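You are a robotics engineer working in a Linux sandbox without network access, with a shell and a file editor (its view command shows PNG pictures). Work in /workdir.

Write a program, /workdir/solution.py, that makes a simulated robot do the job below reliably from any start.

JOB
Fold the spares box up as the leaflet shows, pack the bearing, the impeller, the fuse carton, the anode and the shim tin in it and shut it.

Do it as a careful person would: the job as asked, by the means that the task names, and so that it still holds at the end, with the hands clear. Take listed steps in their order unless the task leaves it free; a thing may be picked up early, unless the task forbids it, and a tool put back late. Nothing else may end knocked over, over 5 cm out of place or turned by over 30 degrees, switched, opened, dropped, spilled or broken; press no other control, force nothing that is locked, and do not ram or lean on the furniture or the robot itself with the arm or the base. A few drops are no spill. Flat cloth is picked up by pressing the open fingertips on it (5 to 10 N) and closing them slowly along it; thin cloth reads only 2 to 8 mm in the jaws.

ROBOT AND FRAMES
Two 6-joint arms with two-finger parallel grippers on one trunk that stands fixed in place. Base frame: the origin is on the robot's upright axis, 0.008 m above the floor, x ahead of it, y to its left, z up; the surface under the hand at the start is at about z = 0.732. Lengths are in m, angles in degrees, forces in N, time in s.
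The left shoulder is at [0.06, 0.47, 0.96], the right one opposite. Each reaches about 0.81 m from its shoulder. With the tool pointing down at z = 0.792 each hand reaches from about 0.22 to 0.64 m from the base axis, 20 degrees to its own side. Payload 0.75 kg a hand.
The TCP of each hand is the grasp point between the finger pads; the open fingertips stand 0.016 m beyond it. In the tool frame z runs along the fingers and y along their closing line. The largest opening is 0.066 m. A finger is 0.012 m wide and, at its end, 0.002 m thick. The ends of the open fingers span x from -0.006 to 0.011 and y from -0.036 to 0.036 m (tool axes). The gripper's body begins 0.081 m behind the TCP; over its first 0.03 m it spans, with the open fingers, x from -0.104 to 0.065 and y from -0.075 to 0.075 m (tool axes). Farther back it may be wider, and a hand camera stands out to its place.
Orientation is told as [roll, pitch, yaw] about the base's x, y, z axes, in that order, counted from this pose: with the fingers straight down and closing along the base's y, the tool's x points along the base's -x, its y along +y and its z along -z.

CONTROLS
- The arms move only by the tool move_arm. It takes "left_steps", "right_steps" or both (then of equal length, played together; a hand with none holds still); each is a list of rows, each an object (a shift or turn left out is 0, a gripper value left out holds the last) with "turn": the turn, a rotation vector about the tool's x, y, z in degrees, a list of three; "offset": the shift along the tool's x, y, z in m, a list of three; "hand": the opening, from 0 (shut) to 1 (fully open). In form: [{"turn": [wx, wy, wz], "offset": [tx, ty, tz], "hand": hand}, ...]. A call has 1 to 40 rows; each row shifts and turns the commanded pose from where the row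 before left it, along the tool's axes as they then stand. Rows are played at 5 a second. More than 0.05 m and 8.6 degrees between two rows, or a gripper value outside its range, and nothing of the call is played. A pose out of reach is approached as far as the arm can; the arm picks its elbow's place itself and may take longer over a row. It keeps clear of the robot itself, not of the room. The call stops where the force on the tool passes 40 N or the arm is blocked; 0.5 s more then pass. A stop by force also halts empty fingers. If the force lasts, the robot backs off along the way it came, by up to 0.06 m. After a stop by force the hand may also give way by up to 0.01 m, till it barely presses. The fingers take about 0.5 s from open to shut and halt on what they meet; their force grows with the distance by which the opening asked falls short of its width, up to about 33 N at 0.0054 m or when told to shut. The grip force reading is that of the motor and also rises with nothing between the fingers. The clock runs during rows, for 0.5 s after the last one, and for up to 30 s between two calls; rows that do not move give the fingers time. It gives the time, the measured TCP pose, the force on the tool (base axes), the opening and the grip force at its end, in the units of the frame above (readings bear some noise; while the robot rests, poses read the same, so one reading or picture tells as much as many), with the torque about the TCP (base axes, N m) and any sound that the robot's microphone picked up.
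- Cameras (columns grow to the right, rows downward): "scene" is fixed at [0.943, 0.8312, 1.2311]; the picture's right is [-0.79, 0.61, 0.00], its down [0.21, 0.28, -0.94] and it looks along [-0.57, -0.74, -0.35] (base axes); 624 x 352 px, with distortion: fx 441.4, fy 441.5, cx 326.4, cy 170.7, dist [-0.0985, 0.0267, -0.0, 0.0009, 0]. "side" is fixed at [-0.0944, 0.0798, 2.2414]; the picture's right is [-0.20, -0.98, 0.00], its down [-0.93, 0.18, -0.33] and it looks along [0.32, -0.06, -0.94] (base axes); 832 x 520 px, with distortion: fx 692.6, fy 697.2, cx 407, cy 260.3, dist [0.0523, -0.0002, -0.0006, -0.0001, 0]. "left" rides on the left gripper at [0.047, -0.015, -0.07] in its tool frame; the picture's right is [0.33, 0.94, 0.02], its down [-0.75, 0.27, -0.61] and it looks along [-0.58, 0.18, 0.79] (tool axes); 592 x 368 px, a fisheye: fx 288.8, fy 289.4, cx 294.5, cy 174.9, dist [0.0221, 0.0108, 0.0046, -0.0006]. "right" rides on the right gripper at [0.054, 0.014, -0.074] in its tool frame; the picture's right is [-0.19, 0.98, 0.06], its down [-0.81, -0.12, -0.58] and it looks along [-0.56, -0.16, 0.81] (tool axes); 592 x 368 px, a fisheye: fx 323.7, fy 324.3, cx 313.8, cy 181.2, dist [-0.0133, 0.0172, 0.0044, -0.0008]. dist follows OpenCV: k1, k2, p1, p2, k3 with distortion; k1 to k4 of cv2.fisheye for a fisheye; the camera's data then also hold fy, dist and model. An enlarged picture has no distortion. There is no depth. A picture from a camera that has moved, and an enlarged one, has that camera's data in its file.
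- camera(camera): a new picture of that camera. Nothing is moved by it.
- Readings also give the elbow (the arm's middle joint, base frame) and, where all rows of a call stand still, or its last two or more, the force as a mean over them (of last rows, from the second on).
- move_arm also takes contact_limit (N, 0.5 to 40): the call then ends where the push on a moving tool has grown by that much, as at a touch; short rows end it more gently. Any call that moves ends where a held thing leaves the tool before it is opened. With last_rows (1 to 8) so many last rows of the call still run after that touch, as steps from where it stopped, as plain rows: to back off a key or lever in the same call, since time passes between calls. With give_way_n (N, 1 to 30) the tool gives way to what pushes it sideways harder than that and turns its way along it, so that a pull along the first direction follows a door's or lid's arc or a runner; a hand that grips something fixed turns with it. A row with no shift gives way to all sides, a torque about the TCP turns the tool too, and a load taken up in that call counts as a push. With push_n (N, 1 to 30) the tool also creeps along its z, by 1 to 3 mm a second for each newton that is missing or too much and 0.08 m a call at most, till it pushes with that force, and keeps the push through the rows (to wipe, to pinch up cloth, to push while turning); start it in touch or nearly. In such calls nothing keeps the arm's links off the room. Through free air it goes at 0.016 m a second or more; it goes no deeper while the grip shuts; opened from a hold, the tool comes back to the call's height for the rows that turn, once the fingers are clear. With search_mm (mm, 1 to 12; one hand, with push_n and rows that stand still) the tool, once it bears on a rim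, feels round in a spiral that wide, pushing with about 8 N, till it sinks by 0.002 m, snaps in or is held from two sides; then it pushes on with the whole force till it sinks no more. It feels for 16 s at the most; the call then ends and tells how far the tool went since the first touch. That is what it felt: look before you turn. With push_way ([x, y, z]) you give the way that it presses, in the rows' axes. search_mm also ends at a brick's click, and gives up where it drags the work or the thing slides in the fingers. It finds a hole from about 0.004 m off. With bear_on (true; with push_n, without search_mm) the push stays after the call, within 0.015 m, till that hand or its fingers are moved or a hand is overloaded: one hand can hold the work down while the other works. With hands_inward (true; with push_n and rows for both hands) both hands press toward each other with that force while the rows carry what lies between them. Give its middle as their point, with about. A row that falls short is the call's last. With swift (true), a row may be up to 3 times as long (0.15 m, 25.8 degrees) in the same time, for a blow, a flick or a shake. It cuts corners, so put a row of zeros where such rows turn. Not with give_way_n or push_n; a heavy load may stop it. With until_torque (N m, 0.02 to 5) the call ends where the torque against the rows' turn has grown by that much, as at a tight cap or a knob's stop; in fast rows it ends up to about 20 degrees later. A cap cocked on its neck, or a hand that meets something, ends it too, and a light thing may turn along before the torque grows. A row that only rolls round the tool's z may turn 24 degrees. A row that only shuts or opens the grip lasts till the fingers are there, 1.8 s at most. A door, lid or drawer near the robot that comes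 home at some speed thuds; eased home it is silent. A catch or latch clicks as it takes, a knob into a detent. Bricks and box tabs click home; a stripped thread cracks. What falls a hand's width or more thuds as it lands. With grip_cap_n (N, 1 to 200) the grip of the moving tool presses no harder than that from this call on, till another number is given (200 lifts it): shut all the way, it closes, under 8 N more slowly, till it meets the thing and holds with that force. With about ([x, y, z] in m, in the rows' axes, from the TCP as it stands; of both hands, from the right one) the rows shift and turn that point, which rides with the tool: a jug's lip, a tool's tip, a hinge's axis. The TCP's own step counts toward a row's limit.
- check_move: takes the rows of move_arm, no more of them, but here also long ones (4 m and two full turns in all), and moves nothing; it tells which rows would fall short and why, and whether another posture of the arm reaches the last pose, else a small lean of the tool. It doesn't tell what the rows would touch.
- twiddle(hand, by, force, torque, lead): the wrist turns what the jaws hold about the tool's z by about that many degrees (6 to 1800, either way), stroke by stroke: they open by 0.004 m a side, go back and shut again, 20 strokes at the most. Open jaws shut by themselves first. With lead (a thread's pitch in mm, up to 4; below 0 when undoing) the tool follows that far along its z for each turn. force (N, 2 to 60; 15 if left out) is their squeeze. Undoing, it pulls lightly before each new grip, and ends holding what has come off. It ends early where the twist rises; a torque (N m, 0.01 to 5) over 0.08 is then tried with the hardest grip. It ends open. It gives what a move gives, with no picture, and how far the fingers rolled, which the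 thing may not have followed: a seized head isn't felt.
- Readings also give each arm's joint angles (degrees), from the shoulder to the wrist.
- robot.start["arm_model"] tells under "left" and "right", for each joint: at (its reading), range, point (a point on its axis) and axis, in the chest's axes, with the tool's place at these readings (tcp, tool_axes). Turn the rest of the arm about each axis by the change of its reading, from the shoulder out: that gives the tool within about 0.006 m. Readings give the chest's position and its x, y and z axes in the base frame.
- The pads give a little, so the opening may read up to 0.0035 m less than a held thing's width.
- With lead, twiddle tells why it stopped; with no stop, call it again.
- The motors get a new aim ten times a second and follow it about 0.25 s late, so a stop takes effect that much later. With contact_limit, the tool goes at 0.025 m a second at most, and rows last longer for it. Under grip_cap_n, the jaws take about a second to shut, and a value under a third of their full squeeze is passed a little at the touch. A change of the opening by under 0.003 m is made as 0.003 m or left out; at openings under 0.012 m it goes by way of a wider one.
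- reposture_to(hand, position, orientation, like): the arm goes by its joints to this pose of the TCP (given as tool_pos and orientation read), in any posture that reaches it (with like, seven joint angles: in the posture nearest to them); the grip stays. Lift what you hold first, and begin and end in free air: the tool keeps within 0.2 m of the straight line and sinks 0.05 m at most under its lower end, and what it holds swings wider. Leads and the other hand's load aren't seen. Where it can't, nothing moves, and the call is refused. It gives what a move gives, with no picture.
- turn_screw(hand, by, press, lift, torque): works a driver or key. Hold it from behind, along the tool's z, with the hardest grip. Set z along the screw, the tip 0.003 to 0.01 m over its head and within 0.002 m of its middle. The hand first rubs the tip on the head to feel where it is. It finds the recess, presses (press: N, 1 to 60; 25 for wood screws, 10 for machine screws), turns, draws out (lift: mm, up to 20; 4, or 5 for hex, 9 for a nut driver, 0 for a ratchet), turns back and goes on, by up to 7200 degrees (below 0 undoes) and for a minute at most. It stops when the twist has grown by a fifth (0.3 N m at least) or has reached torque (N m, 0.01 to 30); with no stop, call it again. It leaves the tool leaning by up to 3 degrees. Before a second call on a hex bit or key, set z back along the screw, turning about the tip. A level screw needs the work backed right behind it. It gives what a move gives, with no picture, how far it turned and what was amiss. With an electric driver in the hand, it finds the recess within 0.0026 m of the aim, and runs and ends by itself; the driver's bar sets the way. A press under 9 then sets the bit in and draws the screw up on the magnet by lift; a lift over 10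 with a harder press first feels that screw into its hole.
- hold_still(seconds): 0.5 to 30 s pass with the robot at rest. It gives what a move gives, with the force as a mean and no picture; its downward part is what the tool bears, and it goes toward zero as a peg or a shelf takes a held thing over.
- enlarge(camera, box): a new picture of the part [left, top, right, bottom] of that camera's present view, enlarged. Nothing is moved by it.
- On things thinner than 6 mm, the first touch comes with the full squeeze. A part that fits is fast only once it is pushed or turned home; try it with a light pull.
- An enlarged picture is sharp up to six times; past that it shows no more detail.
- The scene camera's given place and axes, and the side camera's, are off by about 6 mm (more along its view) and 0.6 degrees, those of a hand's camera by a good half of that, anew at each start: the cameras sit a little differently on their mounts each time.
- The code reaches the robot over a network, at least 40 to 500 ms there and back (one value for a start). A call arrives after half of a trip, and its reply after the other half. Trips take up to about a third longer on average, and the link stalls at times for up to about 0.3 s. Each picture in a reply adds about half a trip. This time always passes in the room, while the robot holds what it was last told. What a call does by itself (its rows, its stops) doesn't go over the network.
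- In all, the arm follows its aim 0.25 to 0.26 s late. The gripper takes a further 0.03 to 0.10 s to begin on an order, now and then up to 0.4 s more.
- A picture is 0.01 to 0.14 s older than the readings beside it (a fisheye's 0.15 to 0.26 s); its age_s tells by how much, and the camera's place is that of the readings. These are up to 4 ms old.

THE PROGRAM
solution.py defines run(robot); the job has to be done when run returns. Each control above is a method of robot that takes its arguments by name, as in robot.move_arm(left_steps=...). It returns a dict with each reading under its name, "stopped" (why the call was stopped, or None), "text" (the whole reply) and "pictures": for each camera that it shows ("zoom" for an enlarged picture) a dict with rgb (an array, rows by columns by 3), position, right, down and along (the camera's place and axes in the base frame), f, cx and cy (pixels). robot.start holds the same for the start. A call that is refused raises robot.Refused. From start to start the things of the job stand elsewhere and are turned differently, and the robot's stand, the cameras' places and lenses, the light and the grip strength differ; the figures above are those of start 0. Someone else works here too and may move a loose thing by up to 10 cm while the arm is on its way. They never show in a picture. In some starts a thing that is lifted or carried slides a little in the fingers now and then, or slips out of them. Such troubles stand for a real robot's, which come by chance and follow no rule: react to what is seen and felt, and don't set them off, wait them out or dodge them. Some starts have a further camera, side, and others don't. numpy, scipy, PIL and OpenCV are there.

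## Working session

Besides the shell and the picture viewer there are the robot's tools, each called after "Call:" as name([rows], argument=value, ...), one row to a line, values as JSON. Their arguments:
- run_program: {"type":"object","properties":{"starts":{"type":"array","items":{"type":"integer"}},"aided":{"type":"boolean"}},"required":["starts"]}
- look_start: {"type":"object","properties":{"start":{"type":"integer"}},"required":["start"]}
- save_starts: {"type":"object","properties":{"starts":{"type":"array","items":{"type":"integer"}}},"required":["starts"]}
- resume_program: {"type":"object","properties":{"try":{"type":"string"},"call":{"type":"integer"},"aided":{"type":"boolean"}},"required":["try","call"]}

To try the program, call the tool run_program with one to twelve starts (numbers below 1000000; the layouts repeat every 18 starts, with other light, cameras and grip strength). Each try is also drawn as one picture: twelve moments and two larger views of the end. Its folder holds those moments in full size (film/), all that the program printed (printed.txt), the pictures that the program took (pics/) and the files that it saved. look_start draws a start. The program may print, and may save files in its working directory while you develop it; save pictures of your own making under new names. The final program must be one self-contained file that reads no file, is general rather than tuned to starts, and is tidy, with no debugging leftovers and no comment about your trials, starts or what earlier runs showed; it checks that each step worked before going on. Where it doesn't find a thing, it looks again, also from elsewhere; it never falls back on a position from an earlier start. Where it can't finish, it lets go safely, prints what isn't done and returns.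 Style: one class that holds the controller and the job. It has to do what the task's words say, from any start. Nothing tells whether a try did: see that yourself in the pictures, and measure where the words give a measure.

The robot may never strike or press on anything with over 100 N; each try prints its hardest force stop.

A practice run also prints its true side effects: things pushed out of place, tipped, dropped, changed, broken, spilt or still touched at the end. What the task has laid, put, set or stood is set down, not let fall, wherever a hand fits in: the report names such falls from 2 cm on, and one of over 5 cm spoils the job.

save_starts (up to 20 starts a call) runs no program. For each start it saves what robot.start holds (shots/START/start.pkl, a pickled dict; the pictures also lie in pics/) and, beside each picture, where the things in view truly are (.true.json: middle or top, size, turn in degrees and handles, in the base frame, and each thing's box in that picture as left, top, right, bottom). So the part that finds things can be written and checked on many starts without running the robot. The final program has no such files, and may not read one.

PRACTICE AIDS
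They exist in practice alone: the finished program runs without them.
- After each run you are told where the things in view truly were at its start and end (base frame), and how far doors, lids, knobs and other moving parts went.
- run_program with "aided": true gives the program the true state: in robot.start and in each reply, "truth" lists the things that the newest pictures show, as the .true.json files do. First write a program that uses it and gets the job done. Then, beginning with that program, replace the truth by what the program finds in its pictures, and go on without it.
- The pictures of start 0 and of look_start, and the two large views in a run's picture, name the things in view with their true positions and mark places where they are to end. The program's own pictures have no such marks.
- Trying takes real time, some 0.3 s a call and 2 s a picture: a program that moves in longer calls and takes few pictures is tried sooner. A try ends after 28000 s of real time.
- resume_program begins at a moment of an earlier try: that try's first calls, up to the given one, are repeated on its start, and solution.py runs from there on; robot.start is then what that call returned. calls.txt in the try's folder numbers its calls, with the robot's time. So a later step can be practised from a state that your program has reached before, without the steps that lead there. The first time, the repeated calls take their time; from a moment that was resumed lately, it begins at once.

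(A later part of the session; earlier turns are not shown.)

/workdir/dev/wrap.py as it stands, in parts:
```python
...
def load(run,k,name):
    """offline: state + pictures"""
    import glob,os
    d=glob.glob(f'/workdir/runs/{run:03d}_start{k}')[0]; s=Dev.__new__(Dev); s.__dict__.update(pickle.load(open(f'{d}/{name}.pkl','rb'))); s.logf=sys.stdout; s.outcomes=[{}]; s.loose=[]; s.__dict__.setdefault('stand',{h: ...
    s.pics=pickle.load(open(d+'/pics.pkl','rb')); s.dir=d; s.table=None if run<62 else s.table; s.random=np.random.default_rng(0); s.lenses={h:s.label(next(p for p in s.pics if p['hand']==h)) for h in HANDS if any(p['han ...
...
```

Call:
run_program(starts=[54,57,100,139,56,145,104,111], aided=true)

```text
start 54: the program ran to its end; ended at 2038 s after 750 calls; force stops 0; side effects: none; picture: runs/085_start54/film.png
truly, at the start (base frame, m): spares box middle [0.359, -0.493, 0.74], turned 0.0 degrees; bearing middle [0.683, -0.162, 0.749], turned 98.0 degrees; spares box inside top [0.359, -0.491, 0.742], turned 0.0 degrees; impeller middle [0.6, -0.794, 0.749], turned -150.0 degrees; fuse carton middle [0.375, -0.813, 0.749], turned -85.0 degrees; anode middle [0.513, -0.687, 0.748], turned 122.0 degrees; shim tin middle [0.488, 0.048, 0.749], turned -106.0 degrees; spares box back wall middle [0.358, -0.387, 0.74], turned to -0.0 degrees (shut 90.0, open 0.0); spares box left back ear middle [0.237, -0.388, 0.74], turned to 0.0 degrees (shut 90.0, open 0.0); spares box left side middle [0.238, -0.494, 0.74], turned to 0.0 degrees (shut 90.0, open 0.0); spares box lid middle [0.358, -0.286, 0.74], turned to 0.0 degrees (shut 90.0, open 0.0); spares box left lid wing middle [0.247, -0.283, 0.74], turned to 0.0 degrees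 (shut 90.0, open 0.0); spares box right back ear middle [0.479, -0.386, 0.74], turned to 0.0 degrees (shut 90.0, open 0.0); spares box front wall middle [0.36, -0.599, 0.74], turned to -0.0 degrees (shut 90.0, open 0.0); spares box right side middle [0.48, -0.492, 0.74], turned to 0.0 degrees (shut 90.0, open 0.0); spares box left front ear middle [0.239, -0.601, 0.74], turned to -0.0 degrees (shut 90.0, open 0.0)
truly, at the end (base frame, m): spares box middle [0.349, -0.118, 0.74], turned 6.0 degrees; bearing middle [0.361, -0.116, 0.752], turned -141.0 degrees; spares box inside top [0.349, -0.116, 0.742], turned 6.0 degrees; impeller middle [0.305, -0.155, 0.752], turned 140.0 degrees; fuse carton middle [0.299, -0.091, 0.752], turned 141.0 degrees; anode middle [0.401, -0.141, 0.761], turned 141.0 degrees; shim tin middle [0.395, -0.079, 0.752], turned -126.0 degrees; spares box wall top middle [0.358, -0.196, 0.789], turned to 89.9 degrees (shut 90.0, open 0.0); spares box left front ear middle [0.291, -0.203, 0.764], turned to 89.6 degrees (shut 90.0, open 0.0); spares box front wall middle [0.358, -0.199, 0.765], turned to 89.4 degrees (shut 90.0, open 0.0); spares box inner wall middle [0.357, -0.192, 0.765], turned to 89.2 degrees (shut 90.0, open 0.0); spares box lid flap middle [0.357, -0.188, 0.768], turned to 86.6 degrees (shut 90.0, open 0.0); spares box right front ear middle [0.424, -0.189, 0.765], turned to 89.6 degrees (shut 90.0, open 0.0); spares box lid middle [0.349, -0.111, 0.789], turned to 93.1 degrees (shut 90.0, open 0.0); spares box left lid wing middle [0.261, -0.123, 0.77], turned to 100.6 degrees (shut 90.0, open 0.0); spares box left side middle [0.254, -0.128, 0.765], turned to 90.8 degrees (shut 90.0, open 0.0)
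truly, parts that move: spares box back wall turns from 90 (shut) to 0 (open) degrees: -0 at the start, -0.1 to 90.9 on the way, 87.5 at the end; spares box left back ear turns from 90 (shut) to 0 (open) degrees: 0 at the start, -47.5 to 172 on the way, 89.5 at the end; spares box left side turns from 90 (shut) to 0 (open) degrees: 0 at the start, 0 to 152 on the way, 90.8 at the end; spares box lid turns from 90 (shut) to 0 (open) degrees: 0 at the start, -1.7 to 93.1 on the way, 93.1 at the end; spares box left lid wing turns from 90 (shut) to 0 (open) degrees: 0 at the start, -0.1 to 172 on the way, 100.6 at the end; spares box right back ear turns from 90 (shut) to 0 (open) degrees: 0 at the start, -12.7 to 172 on the way, 89.6 at the end; spares box front wall turns from 90 (shut) to 0 (open) degrees: -0 at the start, -0.1 to 91.3 on the way, 89.4 at the end; spares box right side turns from 90 (shut) to 0 (open) degrees: 0 at the start, 0 to 140.8 on the way, 90.6 at the end
DONE

start 57: the program ran to its end; ended at 1790 s after 651 calls; force stops 1, the hardest at 40 N; side effects: none; picture: runs/085_start57/film.png
truly, at the start (base frame, m): spares box middle [0.3, -0.286, 0.745], turned -10.0 degrees; bearing middle [0.553, -0.059, 0.754], turned 79.0 degrees; spares box inside top [0.3, -0.285, 0.747], turned -10.0 degrees; impeller middle [0.22, -0.577, 0.754], turned -119.0 degrees; fuse carton middle [0.367, -0.547, 0.754], turned -8.0 degrees; anode middle [0.488, 0.125, 0.753], turned -170.0 degrees; shim tin middle [0.291, -0.638, 0.754], turned 142.0 degrees; spares box lid flap middle [0.35, 0.013, 0.745], turned to 0.0 degrees (shut 90.0, open 0.0); spares box left lid wing middle [0.225, -0.061, 0.745], turned to 0.0 degrees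 (shut 90.0, open 0.0); spares box lid middle [0.334, -0.082, 0.745], turned to 0.0 degrees (shut 90.0, open 0.0); spares box wall top middle [0.278, -0.419, 0.745], turned to -0.0 degrees (shut 90.0, open 0.0); spares box front wall middle [0.282, -0.391, 0.745], turned to -0.0 degrees (shut 90.0, open 0.0); spares box inner wall middle [0.273, -0.446, 0.745], turned to -0.0 degrees (shut 90.0, open 0.0); spares box right front ear middle [0.401, -0.412, 0.745], turned to -0.0 degrees (shut 90.0, open 0.0); spares box back wall middle [0.317, -0.182, 0.745], turned to -0.0 degrees (shut 90.0, open 0.0); spares box left back ear middle [0.198, -0.162, 0.745], turned to 0.0 degrees (shut 90.0, open 0.0)
truly, at the end (base frame, m): spares box middle [0.327, -0.121, 0.745], turned 4.0 degrees; bearing middle [0.284, -0.153, 0.757], turned -101.0 degrees; spares box inside top [0.327, -0.12, 0.747], turned 4.0 degrees; impeller middle [0.274, -0.09, 0.757], turned -146.0 degrees; fuse carton middle [0.382, -0.153, 0.757], turned -40.0 degrees; anode middle [0.382, -0.092, 0.756], turned -71.0 degrees; shim tin middle [0.327, -0.12, 0.757], turned -73.0 degrees; spares box wall top middle [0.333, -0.2, 0.794], turned to 89.0 degrees (shut 90.0, open 0.0); leaflet middle [0.546, -0.377, 0.876], turned -98.0 degrees; spares box front wall middle [0.333, -0.203, 0.77], turned to 89.4 degrees (shut 90.0, open 0.0); spares box left front ear middle [0.266, -0.204, 0.77], turned to 89.6 degrees (shut 90.0, open 0.0); spares box inner wall middle [0.333, -0.196, 0.77], turned to 90.1 degrees (shut 90.0, open 0.0); spares box lid flap middle [0.332, -0.191, 0.771], turned to 86.2 degrees (shut 90.0, open 0.0); spares box right front ear middle [0.4, -0.195, 0.77], turned to 89.6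 degrees (shut 90.0, open 0.0); spares box lid middle [0.327, -0.114, 0.793], turned to 93.5 degrees (shut 90.0, open 0.0); spares box left lid wing middle [0.236, -0.123, 0.774], turned to 92.1 degrees (shut 90.0, open 0.0)
truly, parts that move: spares box lid flap turns from 90 (shut) to 0 (open) degrees: 0 at the start, -41.2 to 107.2 on the way, 86.2 at the end; spares box left lid wing turns from 90 (shut) to 0 (open) degrees: 0 at the start, 0 to 172 on the way, 92.1 at the end; spares box lid turns from 90 (shut) to 0 (open) degrees: 0 at the start, -1.8 to 93.5 on the way, 93.5 at the end; spares box wall top turns from 90 (shut) to 0 (open) degrees: -0 at the start, -0 to 97.4 on the way, 89 at the end; spares box front wall turns from 90 (shut) to 0 (open) degrees: -0 at the start, -0 to 91.3 on the way, 89.4 at the end; spares box inner wall turns from 90 (shut) to 0 (open) degrees: -0 at the start, -0.1 to 111.2 on the way, 90.1 at the end; spares box right front ear turns from 90 (shut) to 0 (open) degrees: -0 at the start, -18.6 to 172 on the way, 89.6 at the end; spares box back wall turns from 90 (shut) to 0 (open) degrees: -0 at the start, -0 to 90.7 on the way, 87.5 at the end
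4 stopped in row 15 (left hand): the force on t
DONE

start 100: the program ran to its end; ended at 1966 s after 628 calls; force stops 0; side effects: none; picture: runs/085_start100/film.png
truly, at the start (base frame, m): spares box middle [0.302, -0.155, 0.747], turned 4.0 degrees; bearing middle [0.495, -0.4, 0.756], turned 20.0 degrees; spares box inside top [0.302, -0.153, 0.749], turned 4.0 degrees; impeller middle [0.422, 0.303, 0.756], turned -161.0 degrees; fuse carton middle [0.36, -0.386, 0.756], turned -127.0 degrees; anode middle [0.257, -0.447, 0.755], turned -30.0 degrees; shim tin middle [0.408, 0.204, 0.756], turned 11.0 degrees; spares box right lid wing middle [0.396, 0.064, 0.747], turned to 0.0 degrees (shut 90.0, open 0.0); spares box right back ear middle [0.414, -0.04, 0.747], turned to 0.0 degrees (shut 90.0, open 0.0); spares box lid middle [0.286, 0.052, 0.747], turned to 0.0 degrees (shut 90.0, open 0.0); spares box back wall middle [0.294, -0.049, 0.747], turned to -0.0 degrees (shut 90.0, open 0.0); spares box lid flap middle [0.279, 0.148, 0.747], turned to 0.0 degrees (shut 90.0, open 0.0); spares box right side middle [0.423, -0.145, 0.747], turned to 0.0 degrees (shut 90.0, open 0.0); spares box left lid wing middle [0.175, 0.047, 0.747], turned to 0.0 degrees (shut 90.0, open 0.0); leaflet middle [0.6, -0.09, 0.879], turned -86.0 degrees; spares box inner wall middle [0.314, -0.316, 0.747], turned to -0.0 degrees (shut 90.0, open 0.0)
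truly, at the end (base frame, m): spares box middle [0.316, -0.132, 0.747], turned -3.0 degrees; bearing middle [0.266, -0.162, 0.759], turned -24.0 degrees; spares box inside top [0.316, -0.131, 0.749], turned -3.0 degrees; impeller middle [0.268, -0.102, 0.759], turned -153.0 degrees; fuse carton middle [0.363, -0.168, 0.759], turned -48.0 degrees; anode middle [0.314, -0.136, 0.758], turned -4.0 degrees; shim tin middle [0.368, -0.106, 0.759], turned -64.0 degrees; spares box wall top middle [0.311, -0.211, 0.796], turned to 90.0 degrees (shut 90.0, open 0.0); spares box front wall middle [0.311, -0.214, 0.772], turned to 89.4 degrees (shut 90.0, open 0.0); spares box lid flap middle [0.312, -0.203, 0.776], turned to 87.0 degrees (shut 90.0, open 0.0); spares box inner wall middle [0.312, -0.207, 0.772], turned to 89.2 degrees (shut 90.0, open 0.0); spares box right front ear middle [0.378, -0.214, 0.772], turned to 89.6 degrees (shut 90.0, open 0.0); spares box left front ear middle [0.245, -0.207, 0.772], turned to 89.6 degrees (shut 90.0, open 0.0); spares box lid middle [0.316, -0.125, 0.796], turned to 92.6 degrees (shut 90.0, open 0.0); spares box right lid wing middle [0.406, -0.133, 0.777], turned to 94.6 degrees (shut 90.0, open 0.0); spares box right side middle [0.412, -0.138, 0.772], turned to 90.4 degrees (shut 90.0, open 0.0)
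truly, parts that move: spares box right lid wing turns from 90 (shut) to 0 (open) degrees: 0 at the start, 0 to 172 on the way, 94.6 at the end; spares box right back ear turns from 90 (shut) to 0 (open) degrees: 0 at the start, -15.8 to 172 on the way, 89.5 at the end; spares box lid turns from 90 (shut) to 0 (open) degrees: 0 at the start, -1.9 to 92.6 on the way, 92.6 at the end; spares box back wall turns from 90 (shut) to 0 (open) degrees: -0 at the start, -0.3 to 90.8 on the way, 87.4 at the end; spares box lid flap turns from 90 (shut) to 0 (open) degrees: 0 at the start, -41.2 to 105.7 on the way, 87 at the end; spares box right side turns from 90 (shut) to 0 (open) degrees: 0 at the start, 0 to 142 on the way, 90.4 at the end; spares box left lid wing turns from 90 (shut) to 0 (open) degrees: 0 at the start, 0 to 172 on the way, 95.7 at the end; spares box inner wall turns from 90 (shut) to 0 (open) degrees: -0 at the start, -0.9 to 112 on the way, 89.2 at the end
DONE

start 139: the program ran to its end; ended at 1642 s after 583 calls; force stops 0; side effects: none; picture: runs/085_start139/film.png
truly, at the start (base frame, m): spares box middle [0.388, -0.189, 0.734], turned -4.0 degrees; bearing middle [0.538, -0.44, 0.743], turned -27.0 degrees; spares box inside top [0.388, -0.188, 0.736], turned -4.0 degrees; impeller middle [0.658, 0.22, 0.743], turned -86.0 degrees; fuse carton middle [0.41, -0.539, 0.743], turned -35.0 degrees; anode middle [0.701, -0.474, 0.742], turned -44.0 degrees; shim tin middle [0.553, 0.212, 0.743], turned 143.0 degrees; spares box wall top middle [0.379, -0.323, 0.734], turned to -0.0 degrees (shut 90.0, open 0.0); spares box inner wall middle [0.377, -0.351, 0.734], turned to -0.0 degrees (shut 90.0, open 0.0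); spares box front wall middle [0.381, -0.295, 0.734], turned to -0.0 degrees (shut 90.0, open 0.0); spares box left front ear middle [0.26, -0.289, 0.734], turned to -0.0 degrees (shut 90.0, open 0.0); spares box left side middle [0.267, -0.181, 0.734], turned to 0.0 degrees (shut 90.0, open 0.0); spares box right front ear middle [0.501, -0.304, 0.734], turned to -0.0 degrees (shut 90.0, open 0.0); spares box right side middle [0.508, -0.197, 0.734], turned to 0.0 degrees (shut 90.0, open 0.0); spares box back wall middle [0.394, -0.083, 0.734], turned to -0.0 degrees (shut 90.0, open 0.0); spares box left back ear middle [0.274, -0.076, 0.734], turned to 0.0 degrees (shut 90.0, open 0.0)
truly, at the end (base frame, m): spares box middle [0.384, -0.094, 0.734], turned 2.0 degrees; bearing middle [0.338, -0.128, 0.746], turned -15.0 degrees; spares box inside top [0.384, -0.093, 0.736], turned 2.0 degrees; impeller middle [0.335, -0.062, 0.746], turned 153.0 degrees; fuse carton middle [0.436, -0.125, 0.746], turned -44.0 degrees; anode middle [0.388, -0.094, 0.745], turned 166.0 degrees; shim tin middle [0.43, -0.058, 0.746], turned 178.0 degrees; spares box wall top middle [0.387, -0.173, 0.783], turned to 88.9 degrees (shut 90.0, open 0.0); spares box left front ear middle [0.32, -0.175, 0.758], turned to 89.6 degrees (shut 90.0, open 0.0); spares box front wall middle [0.387, -0.176, 0.759], turned to 89.4 degrees (shut 90.0, open 0.0); spares box inner wall middle [0.387, -0.169, 0.759], turned to 90.3 degrees (shut 90.0, open 0.0); spares box lid flap middle [0.387, -0.165, 0.761], turned to 86.5 degrees (shut 90.0, open 0.0); spares box right front ear middle [0.454, -0.171, 0.759], turned to 89.6 degrees (shut 90.0, open 0.0); spares box left side middle [0.288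, -0.097, 0.759], turned to 91.0 degrees (shut 90.0, open 0.0); spares box left lid wing middle [0.293, -0.093, 0.763], turned to 92.4 degrees (shut 90.0, open 0.0); spares box lid middle [0.384, -0.087, 0.782], turned to 93.2 degrees (shut 90.0, open 0.0)
truly, parts that move: spares box wall top turns from 90 (shut) to 0 (open) degrees: -0 at the start, -0 to 97 on the way, 88.9 at the end; spares box inner wall turns from 90 (shut) to 0 (open) degrees: -0 at the start, -1.3 to 111 on the way, 90.3 at the end; spares box front wall turns from 90 (shut) to 0 (open) degrees: -0 at the start, -0.1 to 91.5 on the way, 89.4 at the end; spares box left front ear turns from 90 (shut) to 0 (open) degrees: -0 at the start, -29.1 to 172 on the way, 89.6 at the end; spares box left side turns from 90 (shut) to 0 (open) degrees: 0 at the start, 0 to 147.3 on the way, 91 at the end; spares box right front ear turns from 90 (shut) to 0 (open) degrees: -0 at the start, -12.2 to 172 on the way, 89.6 at the end; spares box right side turns from 90 (shut) to 0 (open) degrees: 0 at the start, 0 to 140.5 on the way, 90.1 at the end; spares box back wall turns from 90 (shut) to 0 (open) degrees: -0 at the start, -0.5 to 90.8 on the way, 87.5 at the end
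DONE

start 56: the program ran to its end; ended at 1590 s after 588 calls; force stops 1, the hardest at 40 N; side effects: none; picture: runs/085_start56/film.png
truly, at the start (base frame, m): spares box middle [0.464, -0.074, 0.75], turned 30.0 degrees; bearing middle [0.558, 0.352, 0.758], turned 147.0 degrees; spares box inside top [0.463, -0.072, 0.751], turned 30.0 degrees; impeller middle [0.29, 0.448, 0.759], turned 40.0 degrees; fuse carton middle [0.607, -0.324, 0.758], turned -31.0 degrees; anode middle [0.777, -0.229, 0.758], turned -60.0 degrees; shim tin middle [0.742, -0.372, 0.758], turned 136.0 degrees; spares box lid middle [0.361, 0.106, 0.75], turned to 0.0 degrees (shut 90.0, open 0.0); spares box lid flap middle [0.313, 0.19, 0.75], turned to 0.0 degrees (shut 90.0, open 0.0); spares box left lid wing middle [0.263, 0.054, 0.75], turned to 0.0 degrees (shut 90.0, open 0.0); spares box right lid wing middle [0.456, 0.164, 0.75], turned to 0.0 degrees (shut 90.0, open 0.0); spares box back wall middle [0.411, 0.018, 0.75], turned to -0.0 degrees (shut 90.0, open 0.0); spares box left back ear middle [0.306, -0.042, 0.75], turned to 0.0 degrees (shut 90.0, open 0.0); spares box right back ear middle [0.517, 0.078, 0.75], turned to 0.0 degrees (shut 90.0, open 0.0); spares box left side middle [0.358, -0.134, 0.75], turned to 0.0 degrees (shut 90.0, open 0.0); spares box right side middle [0.569, -0.014, 0.75], turned to 0.0 degrees (shut 90.0, open 0.0)
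truly, at the end (base frame, m): spares box middle [0.438, -0.053, 0.75], turned 27.0 degrees; bearing middle [0.385, -0.045, 0.761], turned 46.0 degrees; spares box inside top [0.437, -0.052, 0.751], turned 27.0 degrees; impeller middle [0.47, -0.003, 0.762], turned -122.0 degrees; fuse carton middle [0.404, -0.102, 0.761], turned -108.0 degrees; anode middle [0.777, -0.229, 0.758], turned -60.0 degrees; shim tin middle [0.742, -0.372, 0.758], turned 136.0 degrees; spares box right front ear middle [0.534, -0.092, 0.775], turned to 89.7 degrees (shut 90.0, open 0.0); spares box wall top middle [0.474, -0.123, 0.799], turned to 82.5 degrees (shut 90.0, open 0.0); spares box front wall middle [0.475, -0.126, 0.774], turned to 89.5 degrees (shut 90.0, open 0.0); spares box lid flap middle [0.322, 0.171, 0.881], turned to 50.2 degrees (shut 90.0, open 0.0); spares box inner wall middle [0.472, -0.12, 0.775], turned to 96.6 degrees (shut 90.0, open 0.0); spares box right side middle [0.524, -0.009, 0.774], turned to 88.7 degrees (shut 90.0, open 0.0); spares box left front ear middle [0.413, -0.154, 0.775], turned to 89.6 degrees (shut 90.0, open 0.0); spares box right lid wing middle [0.437, 0.147, 0.836], turned to 92.1 degrees (shut 90.0, open 0.0); leaflet middle [0.728, 0.104, 0.881], turned -54.0 degrees
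truly, parts that move: spares box lid turns from 90 (shut) to 0 (open) degrees: 0 at the start, -3.8 to 12.8 on the way, -0.6 at the end; spares box lid flap turns from 90 (shut) to 0 (open) degrees: 0 at the start, -18.9 to 54.6 on the way, 50.2 at the end; spares box left lid wing turns from 90 (shut) to 0 (open) degrees: 0 at the start, -0.1 to 172 on the way, 92.2 at the end; spares box right lid wing turns from 90 (shut) to 0 (open) degrees: 0 at the start, 0 to 172 on the way, 92.1 at the end; spares box back wall turns from 90 (shut) to 0 (open) degrees: -0 at the start, -0.3 to 90.7 on the way, 33.8 at the end; spares box left back ear turns from 90 (shut) to 0 (open) degrees: 0 at the start, -27.9 to 172 on the way, 95.5 at the end; spares box right back ear turns from 90 (shut) to 0 (open) degrees: 0 at the start, -8.7 to 172 on the way, 83.5 at the end; spares box left side turns from 90 (shut) to 0 (open) degrees: 0 at the start, 0 to 147 on the way, 88.8 at the end
3 stopped in row 14 (left hand): the force on t
16 the right hand does not reach
16 the right hand does not reach
16 the right hand does not reach
16 the right hand does not reach
16 the right hand does not reach
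gave up

start 145: the program ran to its end; ended at 1763 s after 623 calls; force stops 0; side effects: none; picture: runs/085_start145/film.png
truly, at the start (base frame, m): spares box middle [0.423, -0.094, 0.744], turned 26.0 degrees; bearing middle [0.55, -0.305, 0.753], turned -23.0 degrees; spares box inside top [0.422, -0.092, 0.746], turned 26.0 degrees; impeller middle [0.7, -0.312, 0.753], turned 121.0 degrees; fuse carton middle [0.514, 0.24, 0.753], turned -125.0 degrees; anode middle [0.668, 0.259, 0.752], turned 123.0 degrees; shim tin middle [0.586, -0.397, 0.753], turned -52.0 degrees; spares box left front ear middle [0.361, -0.243, 0.744], turned to -0.0 degrees (shut 90.0, open 0.0); spares box left side middle [0.314, -0.147, 0.744], turned to 0.0 degrees (shut 90.0, open 0.0); spares box front wall middle [0.469, -0.19, 0.744], turned to -0.0 degrees (shut 90.0, open 0.0); spares box wall top middle [0.481, -0.215, 0.744], turned to -0.0 degrees (shut 90.0, open 0.0); spares box inner wall middle [0.493, -0.239, 0.744], turned to -0.0 degrees (shut 90.0, open 0.0); spares box left lid wing middle [0.232, 0.047, 0.744], turned to 0.0 degrees (shut 90.0, open 0.0); spares box lid middle [0.333, 0.093, 0.744], turned to -0.0 degrees (shut 90.0, open 0.0); spares box lid flap middle [0.291, 0.18, 0.744], turned to 0.0 degrees (shut 90.0, open 0.0); spares box left back ear middle [0.268, -0.051, 0.744], turned to 0.0 degrees (shut 90.0, open 0.0)
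truly, at the end (base frame, m): spares box middle [0.383, -0.021, 0.744], turned 10.0 degrees; bearing middle [0.339, -0.061, 0.756], turned -15.0 degrees; spares box inside top [0.382, -0.019, 0.746], turned 10.0 degrees; impeller middle [0.33, 0.009, 0.756], turned -121.0 degrees; fuse carton middle [0.426, 0.019, 0.756], turned 130.0 degrees; anode middle [0.384, -0.022, 0.755], turned -171.0 degrees; shim tin middle [0.433, -0.043, 0.756], turned -36.0 degrees; spares box left front ear middle [0.33, -0.109, 0.769], turned to 89.6 degrees (shut 90.0, open 0.0); spares box wall top middle [0.396, -0.098, 0.794], turned to 88.9 degrees (shut 90.0, open 0.0); spares box front wall middle [0.397, -0.101, 0.769], turned to 89.4 degrees (shut 90.0, open 0.0); spares box inner wall middle [0.395, -0.094, 0.77], turned to 90.3 degrees (shut 90.0, open 0.0); spares box lid flap middle [0.395, -0.09, 0.771], turned to 86.4 degrees (shut 90.0, open 0.0); spares box right front ear middle [0.462, -0.087, 0.769], turned to 89.6 degrees (shut 90.0, open 0.0); spares box back wall middle [0.369, 0.061, 0.769], turned to 87.5 degrees (shut 90.0, open 0.0); spares box left side middle [0.288, -0.037, 0.769], turned to 90.6 degrees (shut 90.0, open 0.0); spares box left lid wing middle [0.293, -0.032, 0.774], turned to 94.5 degrees (shut 90.0, open 0.0)
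truly, parts that move: spares box left front ear turns from 90 (shut) to 0 (open) degrees: -0 at the start, -27.9 to 172 on the way, 89.6 at the end; spares box left side turns from 90 (shut) to 0 (open) degrees: 0 at the start, 0 to 146.9 on the way, 90.6 at the end; spares box front wall turns from 90 (shut) to 0 (open) degrees: -0 at the start, -0.1 to 91.3 on the way, 89.4 at the end; spares box wall top turns from 90 (shut) to 0 (open) degrees: -0 at the start, -0 to 97.1 on the way, 88.9 at the end; spares box inner wall turns from 90 (shut) to 0 (open) degrees: -0 at the start, -0.7 to 110.5 on the way, 90.3 at the end; spares box left lid wing turns from 90 (shut) to 0 (open) degrees: 0 at the start, 0 to 172 on the way, 94.5 at the end; spares box lid turns from 90 (shut) to 0 (open) degrees: -0 at the start, -2 to 93.3 on the way, 93.3 at the end; spares box lid flap turns from 90 (shut) to 0 (open) degrees: 0 at the start, -20.5 to 104.3 on the way, 86.4 at the end
DONE

start 104: the program ran to its end; ended at 1886 s after 633 calls; force stops 0; side effects: none; picture: runs/085_start104/film.png
truly, at the start (base frame, m): spares box middle [0.351, -0.215, 0.743], turned 31.0 degrees; bearing middle [0.356, 0.142, 0.752], turned 124.0 degrees; spares box inside top [0.35, -0.213, 0.745], turned 31.0 degrees; impeller middle [0.533, -0.561, 0.752], turned 11.0 degrees; fuse carton middle [0.428, -0.506, 0.752], turned -129.0 degrees; anode middle [0.505, -0.468, 0.751], turned -39.0 degrees; shim tin middle [0.299, 0.193, 0.752], turned -72.0 degrees; spares box lid middle [0.245, -0.037, 0.743], turned to -0.0 degrees (shut 90.0, open 0.0); spares box right lid wing middle [0.339, 0.023, 0.743], turned to 0.0 degrees (shut 90.0, open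 0.0); spares box back wall middle [0.297, -0.123, 0.743], turned to -0.0 degrees (shut 90.0, open 0.0); spares box lid flap middle [0.196, 0.046, 0.743], turned to 0.0 degrees (shut 90.0, open 0.0); spares box right back ear middle [0.401, -0.062, 0.743], turned to 0.0 degrees (shut 90.0, open 0.0); spares box left front ear middle [0.302, -0.369, 0.743], turned to -0.0 degrees (shut 90.0, open 0.0); spares box left lid wing middle [0.148, -0.091, 0.743], turned to 0.0 degrees (shut 90.0, open 0.0); spares box inner wall middle [0.433, -0.354, 0.743], turned to -0.0 degrees (shut 90.0, open 0.0); spares box wall top middle [0.419, -0.33, 0.743], turned to -0.0 degrees (shut 90.0, open 0.0)
truly, at the end (base frame, m): spares box middle [0.369, -0.107, 0.743], turned 7.0 degrees; bearing middle [0.316, -0.077, 0.755], turned 88.0 degrees; spares box inside top [0.369, -0.105, 0.745], turned 7.0 degrees; impeller middle [0.324, -0.141, 0.755], turned 24.0 degrees; fuse carton middle [0.422, -0.135, 0.755], turned -38.0 degrees; anode middle [0.373, -0.108, 0.754], turned 173.0 degrees; shim tin middle [0.416, -0.075, 0.755], turned 46.0 degrees; spares box wall top middle [0.379, -0.185, 0.793], turned to 89.2 degrees (shut 90.0, open 0.0); spares box left front ear middle [0.312, -0.193, 0.768], turned to 89.6 degrees (shut 90.0, open 0.0); spares box front wall middle [0.379, -0.188, 0.768], turned to 89.4 degrees (shut 90.0, open 0.0); spares box inner wall middle [0.378, -0.181, 0.769], turned to 90.0 degrees (shut 90.0, open 0.0); spares box lid flap middle [0.378, -0.177, 0.771], turned to 86.6 degrees (shut 90.0, open 0.0); spares box right front ear middle [0.445, -0.176, 0.768], turned to 89.6 degrees (shut 90.0, open 0.0); spares box left side middle [0.273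, -0.119, 0.768], turned to 89.3 degrees (shut 90.0, open 0.0); spares box left lid wing middle [0.278, -0.115, 0.773], turned to 93.5 degrees (shut 90.0, open 0.0); spares box lid middle [0.368, -0.1, 0.792], turned to 93.1 degrees (shut 90.0, open 0.0)
truly, parts that move: spares box lid turns from 90 (shut) to 0 (open) degrees: -0 at the start, -1.5 to 93.1 on the way, 93.1 at the end; spares box right lid wing turns from 90 (shut) to 0 (open) degrees: 0 at the start, -0.1 to 172 on the way, 94.1 at the end; spares box back wall turns from 90 (shut) to 0 (open) degrees: -0 at the start, -0.5 to 90.9 on the way, 87.5 at the end; spares box lid flap turns from 90 (shut) to 0 (open) degrees: 0 at the start, -39.9 to 105.8 on the way, 86.6 at the end; spares box right back ear turns from 90 (shut) to 0 (open) degrees: 0 at the start, -8.5 to 172 on the way, 89.4 at the end; spares box left front ear turns from 90 (shut) to 0 (open) degrees: -0 at the start, -42.5 to 172 on the way, 89.6 at the end; spares box left lid wing turns from 90 (shut) to 0 (open) degrees: 0 at the start, 0 to 172 on the way, 93.5 at the end; spares box inner wall turns from 90 (shut) to 0 (open) degrees: -0 at the start, -0 to 110.2 on the way, 90 at the end
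1 the right hand does not reach
DONE

start 111: the program ran to its end; ended at 1871 s after 669 calls; force stops 0; side effects: none; picture: runs/085_start111/film.png
truly, at the start (base frame, m): spares box middle [0.3, -0.286, 0.745], turned -10.0 degrees; bearing middle [0.553, -0.059, 0.754], turned 79.0 degrees; spares box inside top [0.3, -0.285, 0.747], turned -10.0 degrees; impeller middle [0.22, -0.577, 0.754], turned -119.0 degrees; fuse carton middle [0.367, -0.547, 0.754], turned -8.0 degrees; anode middle [0.488, 0.125, 0.753], turned -170.0 degrees; shim tin middle [0.291, -0.638, 0.754], turned 142.0 degrees; leaflet middle [0.546, -0.377, 0.877], turned -98.0 degrees; spares box right front ear middle [0.401, -0.412, 0.745], turned to -0.0 degrees (shut 90.0, open 0.0); spares box wall top middle [0.278, -0.419, 0.745], turned to -0.0 degrees (shut 90.0, open 0.0); spares box inner wall middle [0.273, -0.446, 0.745], turned to -0.0 degrees (shut 90.0, open 0.0); spares box front wall middle [0.282, -0.391, 0.745], turned to -0.0 degrees (shut 90.0, open 0.0); spares box right side middle [0.419, -0.306, 0.745], turned to 0.0 degrees (shut 90.0, open 0.0); spares box lid flap middle [0.35, 0.013, 0.745], turned to 0.0 degrees (shut 90.0, open 0.0); spares box left lid wing middle [0.225, -0.061, 0.745], turned to 0.0 degrees (shut 90.0, open 0.0); spares box lid middle [0.334, -0.082, 0.745], turned to 0.0 degrees (shut 90.0, open 0.0)
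truly, at the end (base frame, m): spares box middle [0.314, 0.019, 0.745], turned -9.0 degrees; bearing middle [0.258, -0.005, 0.757], turned -111.0 degrees; spares box inside top [0.314, 0.021, 0.747], turned -9.0 degrees; impeller middle [0.358, -0.018, 0.757], turned 36.0 degrees; fuse carton middle [0.269, 0.063, 0.757], turned 110.0 degrees; anode middle [0.313, 0.02, 0.756], turned -9.0 degrees; shim tin middle [0.37, 0.047, 0.757], turned 7.0 degrees; leaflet middle [0.546, -0.377, 0.877], turned -98.0 degrees; spares box left back ear middle [0.258, 0.107, 0.77], turned to 89.4 degrees (shut 90.0, open 0.0); spares box back wall middle [0.327, 0.1, 0.77], turned to 87.5 degrees (shut 90.0, open 0.0); spares box wall top middle [0.301, -0.059, 0.794], turned to 89.7 degrees (shut 90.0, open 0.0); spares box right back ear middle [0.394, 0.085, 0.77], turned to 89.5 degrees (shut 90.0, open 0.0); spares box right front ear middle [0.367, -0.069, 0.77], turned to 89.6 degrees (shut 90.0, open 0.0); spares box front wall middle [0.3, -0.062, 0.77], turned to 89.4 degrees (shut 90.0, open 0.0); spares box inner wall middle [0.302, -0.055, 0.77], turned to 89.5 degrees (shut 90.0, open 0.0); spares box lid flap middle [0.302, -0.05, 0.773], turned to 86.6 degrees (shut 90.0, open 0.0)
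truly, parts that move: spares box right front ear turns from 90 (shut) to 0 (open) degrees: -0 at the start, -15.9 to 172 on the way, 89.6 at the end; spares box wall top turns from 90 (shut) to 0 (open) degrees: -0 at the start, -0 to 97.8 on the way, 89.7 at the end; spares box inner wall turns from 90 (shut) to 0 (open) degrees: -0 at the start, -1.2 to 111.6 on the way, 89.5 at the end; spares box front wall turns from 90 (shut) to 0 (open) degrees: -0 at the start, -0.1 to 91.2 on the way, 89.4 at the end; spares box right side turns from 90 (shut) to 0 (open) degrees: 0 at the start, 0 to 142 on the way, 90.6 at the end; spares box lid flap turns from 90 (shut) to 0 (open) degrees: 0 at the start, -17.6 to 109.9 on the way, 86.6 at the end; spares box left lid wing turns from 90 (shut) to 0 (open) degrees: 0 at the start, 0 to 172 on the way, 92.7 at the end; spares box lid turns from 90 (shut) to 0 (open) degrees: 0 at the start, -4.4 to 93.1 on the way, 93.1 at the end
DONE
```

```bash
cd /workdir && cat dev/stands.py | head -30; awk '/MARK s12/,/MARK s17/' runs/085_start54/log.txt | grep -v "view/travel\|anchor" | cut -c1-130 | head -100
```

```text
import json,glob,numpy as np,sys,re
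D={}
for d in glob.glob('/workdir/shots/*'):
    k=int(d.split('/')[-1]); T={t['name']:t for f in glob.glob(d+'/pics/*.true.json') for t in json.load(open(f))['things']}
    if 'spares box' in T: D[k]=(*np.round(1000*np.array(T['spares box']['centre'][:2])).astype(int),int(T['spares box']['yaw']))
for m in range(18):
    ks=sorted(k for k in D if k%18==m); groups={}
    for k in ks:
        g=next((g for g in groups if np.abs(np.subtract(g,D[k])).max()<6),D[k]); groups.setdefault(g,[]).append(k)
    print(m,'; '.join(f"{tuple(int(x) for x in g)} {v if len(v)<4 else 'x%d'%len(v)}" for g,v in groups.items()))
MARK s12 581 t=1592 real=1782
582 r take_wall/travel [  1 -82  74] w30 N0 P1  @3,6,-2,1
583 r carry/take_wall [  2 -81  20] w30 N0 P-3  @3,6,-2,1
584 r take_wall/grip [  2 -81  19] w9 N27 P-3  @3,3,-2,1
585 l park/travel [-73 520 270] w66 N0 P5  @3,3,-2,1
586 r make_room/carry [ 32 -66  20] w9 N27 P-0  @8,14,-1,19
587 r carry/grip [  0 -81  19] w50 N0 P-2  @3,3,-2,1
588 r carry/rise [  0 -80  72] w50 N0 P-2  @3,3,-2,1
594 LOOK q0.94 0s [0 1 0] 
595 r approach/travel [ 238 -126  163] w66 N0 P-0  @5,5,-2,0
596 r approach/travel [ 251 -119   70] w66 N0 P1  @5,5,-2,0
DET bearing/0 z162 0.74 [1. 1.] pic597
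598 r transfer/approach [ 295 -147   35] w66 N0 P2  @5,5,-2,0
DET bearing/0 z127 0.74 [-1.  0.] pic599
600 r pack/transfer [ 297 -146    9] w66 N0 P1  @5,5,-2,0
601 r pack/transfer [ 297 -146    9] w66 N0 P1  @5,5,-2,0
602 r transfer/grip [ 299 -146   10] w47 N27 P1  @5,5,-2,0
603 r pack/transfer [ 295 -147   32] w46 N24 P-5  @5,5,-2,0
604 r transfer/travel [36 -4 70] w46 N24 P-8  @-6,7,-2,0
605 r transfer/travel [ 0  4 77] w46 N23 P-5  @-6,7,-2,0
606 r pack/transfer [ 4  5 15] w46 N24 P10  @-5,8,-2,0
607 r transfer/grip [2 3 6] w55 N0 P-0  @-5,8,-2,0
608 r pack/transfer [ 0  4 72] w55 N0 P-5  @-5,6,-2,0
614 LOOK q0.95 0s [0 1 0] 
DET bearing/0 z242 0.72 [ 0. -0.] pic610
DET bearing/0 z277 0.66 [-2.  0.] pic612
DET bearing/0 z258 0.67 [-1. -1.] pic614
MARK s13 614 t=1682 real=1872
615 r approach/travel [  45 -704   81] w66 N0 P-6  @5,4,-2,1
616 r approach/travel [  45 -704   80] w66 N0 P-6  @5,4,-2,1
DET anode/0 z180 0.80 [-3. -0.] pic617
DET impeller/0 z180 0.72 [-0.  0.] pic617
618 r transfer/approach [  51 -732   29] w66 N0 P-6  @5,4,-2,1
DET impeller/0 z130 0.66 [1. 2.] pic619
620 r pack/transfer [  48 -735    3] w66 N0 P-6  @5,4,-2,1
621 r pack/transfer [  48 -735    3] w66 N0 P-6  @5,4,-2,1
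622 r transfer/grip [  47 -734   -1] w51 N8 P-8  @5,4,-2,1
623 r pack/transfer [  48 -735   34] w51 N8 P-10  @5,4,-2,1
625 r transfer/travel [ -63 -305  267] w51 N8 P-19  @5,4,-2,1
626 r transfer/travel [-52 -36  78] w51 N8 P3  @5,4,-2,1
627 r pack/transfer [-51 -36   5] w51 N8 P-0  @5,4,-2,1
628 r transfer/grip [-49 -34   5] w60 N0 P0  @5,4,-2,1
629 r pack/transfer [-53 -35  71] w60 N0 P1  @5,4,-2,1
635 LOOK q0.94 1s [0 1 0] 
DET impeller/0 z294 0.82 [0. 2.] pic631
DET impeller/0 z258 0.68 [-1. -1.] pic633
DET impeller/0 z230 0.72 [ 1. -1.] pic635
MARK s14 635 t=1736 real=1925
636 r approach/travel [-167 -655   79] w66 N0 P1  @5,4,-2,1
DET fuse carton/0 z180 0.83 [1. 1.] pic637
638 r transfer/approach [-174 -686   30] w66 N0 P1  @5,4,-2,1
DET fuse carton/0 z130 0.62 [ 2. -0.] pic639
640 r pack/transfer [-176 -688    4] w66 N0 P0  @5,4,-2,1
641 r pack/transfer [-176 -688    4] w66 N0 P-0  @5,4,-2,1
642 r transfer/grip [-176 -689    3] w38 N4 P-1  @5,4,-2,1
643 r pack/transfer [-178 -689   36] w38 N3 P0  @5,4,-2,1
644 r transfer/travel [-11 -21 153] w38 N4 P-23  @5,4,-2,1
645 r transfer/travel [-53  36  79] w38 N4 P3  @5,4,-2,1
646 r pack/transfer [-51  36   7] w38 N4 P5  @5,4,-2,1
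647 r transfer/grip [-51  37   5] w47 N0 P2  @5,4,-2,1
648 r pack/transfer [-53  37  70] w47 N0 P-2  @5,4,-2,1
654 LOOK q0.94 0s [0 1 0] 
DET fuse carton/0 z284 0.80 [0. 2.] pic650
DET fuse carton/0 z261 0.78 [-1. -2.] pic652
DET fuse carton/0 z248 0.83 [ 1. -1.] pic654
MARK s15 654 t=1784 real=1972
655 r approach/travel [  -7 -605   86] w66 N0 P4  @4,4,-2,1
DET anode/0 z175 0.74 [-2. -1.] pic656
657 r transfer/approach [  -6 -602   30] w56 N0 P4  @4,4,-2,1
DET anode/0 z117 0.58 [-3. -1.] pic658
659 r pack/transfer [  -4 -605    3] w56 N0 P3  @4,4,-2,1
660 r pack/transfer [  -4 -605    3] w56 N0 P2  @4,4,-2,1
661 r transfer/grip [  -3 -606    3] w30 N27 P1  @4,4,-2,1
662 r pack/transfer [  -6 -605   32] w30 N27 P-1  @4,4,-2,1
663 r transfer/travel [ 50 -33  77] w30 N27 P-1  @4,4,-2,1
664 r pack/transfer [ 52 -32  15] w30 N27 P14  @4,4,-2,1
665 r transfer/grip [ 50 -31   4] w39 N0 P1  @4,4,-2,1
666 r pack/transfer [ 49 -31  70] w39 N0 P-2  @4,4,-2,1
673 LOOK q0.94 1s [0 2 0] 
DET anode/0 z283 0.65 [-4.  3.] pic668
DET anode/0 z280 0.47 [-9. -7.] pic671
DET anode/0 z245 0.64 [-1. -9.] pic673
MARK s16 673 t=1827 real=2014
674 r approach/travel [163  79  76] w65 N0 P-3  @4,4,-2,1
DET shim tin/0 z118 0.71 [-1. -2.] pic675
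676 r transfer/approach [180 111  33] w65 N0 P0  @4,4,-2,1
DET shim tin/0 z75 0.57 [-3. -2.] pic677
678 r pack/transfer [184 114   7] w65 N0 P1  @4,4,-2,1
679 r pack/transfer [184 114   7] w65 N0 P0  @4,4,-2,1
680 r transfer/grip [185 116   7] w43 N12 P-1  @4,4,-2,1
681 r pack/transfer [183 113  36] w43 N12 P0  @4,4,-2,1
682 r transfer/travel [49 39 78] w43 N12 P1  @4,4,-2,1
683 r pack/transfer [52 40  9] w43 N12 P4  @4,4,-2,1
684 r transfer/grip [52 39  5] w52 N0 P-1  @4,4,-2,1
685 r pack/transfer [51 38 73] w52 N0 P2  @4,4,-2,1
691 LOOK q0.95 1s [0 1 0] 
DET shim tin/0 z271 0.72 [ 1. -0.] pic687
DET shim tin/0 z269 0.84 [-5.  1.] pic689
DET shim tin/0 z277 0.68 [-6. -1.] pic691
MARK s17 691 t=1868 real=2054
```

```bash
cd /workdir && cat > dev/far.py <<'EOF'
import json,glob,numpy as np,re
N=['bearing','impeller','fuse carton','anode','shim tin']
R={}
for d in glob.glob('/workdir/shots/*'):
    k=int(d.split('/')[-1]); T={t['name']:t for f in glob.glob(d+'/pics/*.true.json') for t in json.load(open(f))['things']}
    for n in N:
        if n in T:
            c=1000*np.array(T[n]['centre'][:2]); R[k,n]=(min(np.hypot(c[0]-60,c[1]-470*g) for g in(1,-1)),c.round())
seen=set()
for (k,n),(r,c) in sorted(R.items(),key=lambda i:-i[1][0]):
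    key=tuple(c//5)
    if key in seen: continue
    seen.add(key)
    if r>640 or r<230 or c[0]<250: print(k,n,round(r),c,sum(tuple(v[1]//5)==key for v in R.values()))
print(len({k for k,_ in R}),len(R))
EOF
python3 dev/far.py; python3 dev/stands.py
```

```text
56 anode 756 [ 777. -229.] 4
87 shim tin 718 [ 770. -365.] 5
69 shim tin 717 [ 769. -365.] 4
162 bearing 700 [648.  90.] 6
54 bearing 695 [ 683. -162.] 3
2 anode 694 [ 707. -218.] 4
17 anode 692 [ 687. -178.] 7
56 shim tin 689 [ 742. -372.] 4
144 bearing 679 [ 636. -110.] 1
3 fuse carton 678 [ 646. -128.] 4
84 impeller 675 [ 691. -230.] 7
134 fuse carton 661 [586.  69.] 8
145 impeller 659 [ 700. -312.] 2
175 impeller 648 [658. 220.] 2
145 anode 644 [668. 259.] 2
165 bearing 642 [553. -59.] 4
175 anode 641 [ 701. -474.] 2
134 bearing 225 [ 284. -447.] 8
3 anode 200 [257. 433.] 4
64 anode 198 [ 257. -447.] 7
165 impeller 192 [ 220. -577.] 4
2 impeller 160 [220. 459.] 4
140 700
0 (324, -240, 0) x6; (359, -493, 0) [54, 126, 180]; (312, -440, 0) [144]
1 (324, -109, 26) x5; (423, -94, 26) [145, 163]
2 (394, -63, 30) x4; (464, -74, 30) x4
3 (415, 9, 35) x4; (300, -286, -10) x4
4 (326, -85, 2) x9
5 (363, -234, 7) x8
6 (365, -108, 14) x7; (323, -165, 14) [114]
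7 (342, -163, 1) x8
8 (253, -146, -4) x8
9 (381, -103, 21) x8
10 (302, -155, 4) x7
11 (341, -138, 10) x7
12 (375, -67, 35) x7
13 (337, -239, -4) [13, 67]; (288, -188, -4) [85, 121, 157]; (388, -189, -4) [139, 175]
14 (351, -215, 31) x7
15 (429, -98, 5) x9
16 (354, -115, 5) x7
17 (376, -5, 34) x7
```

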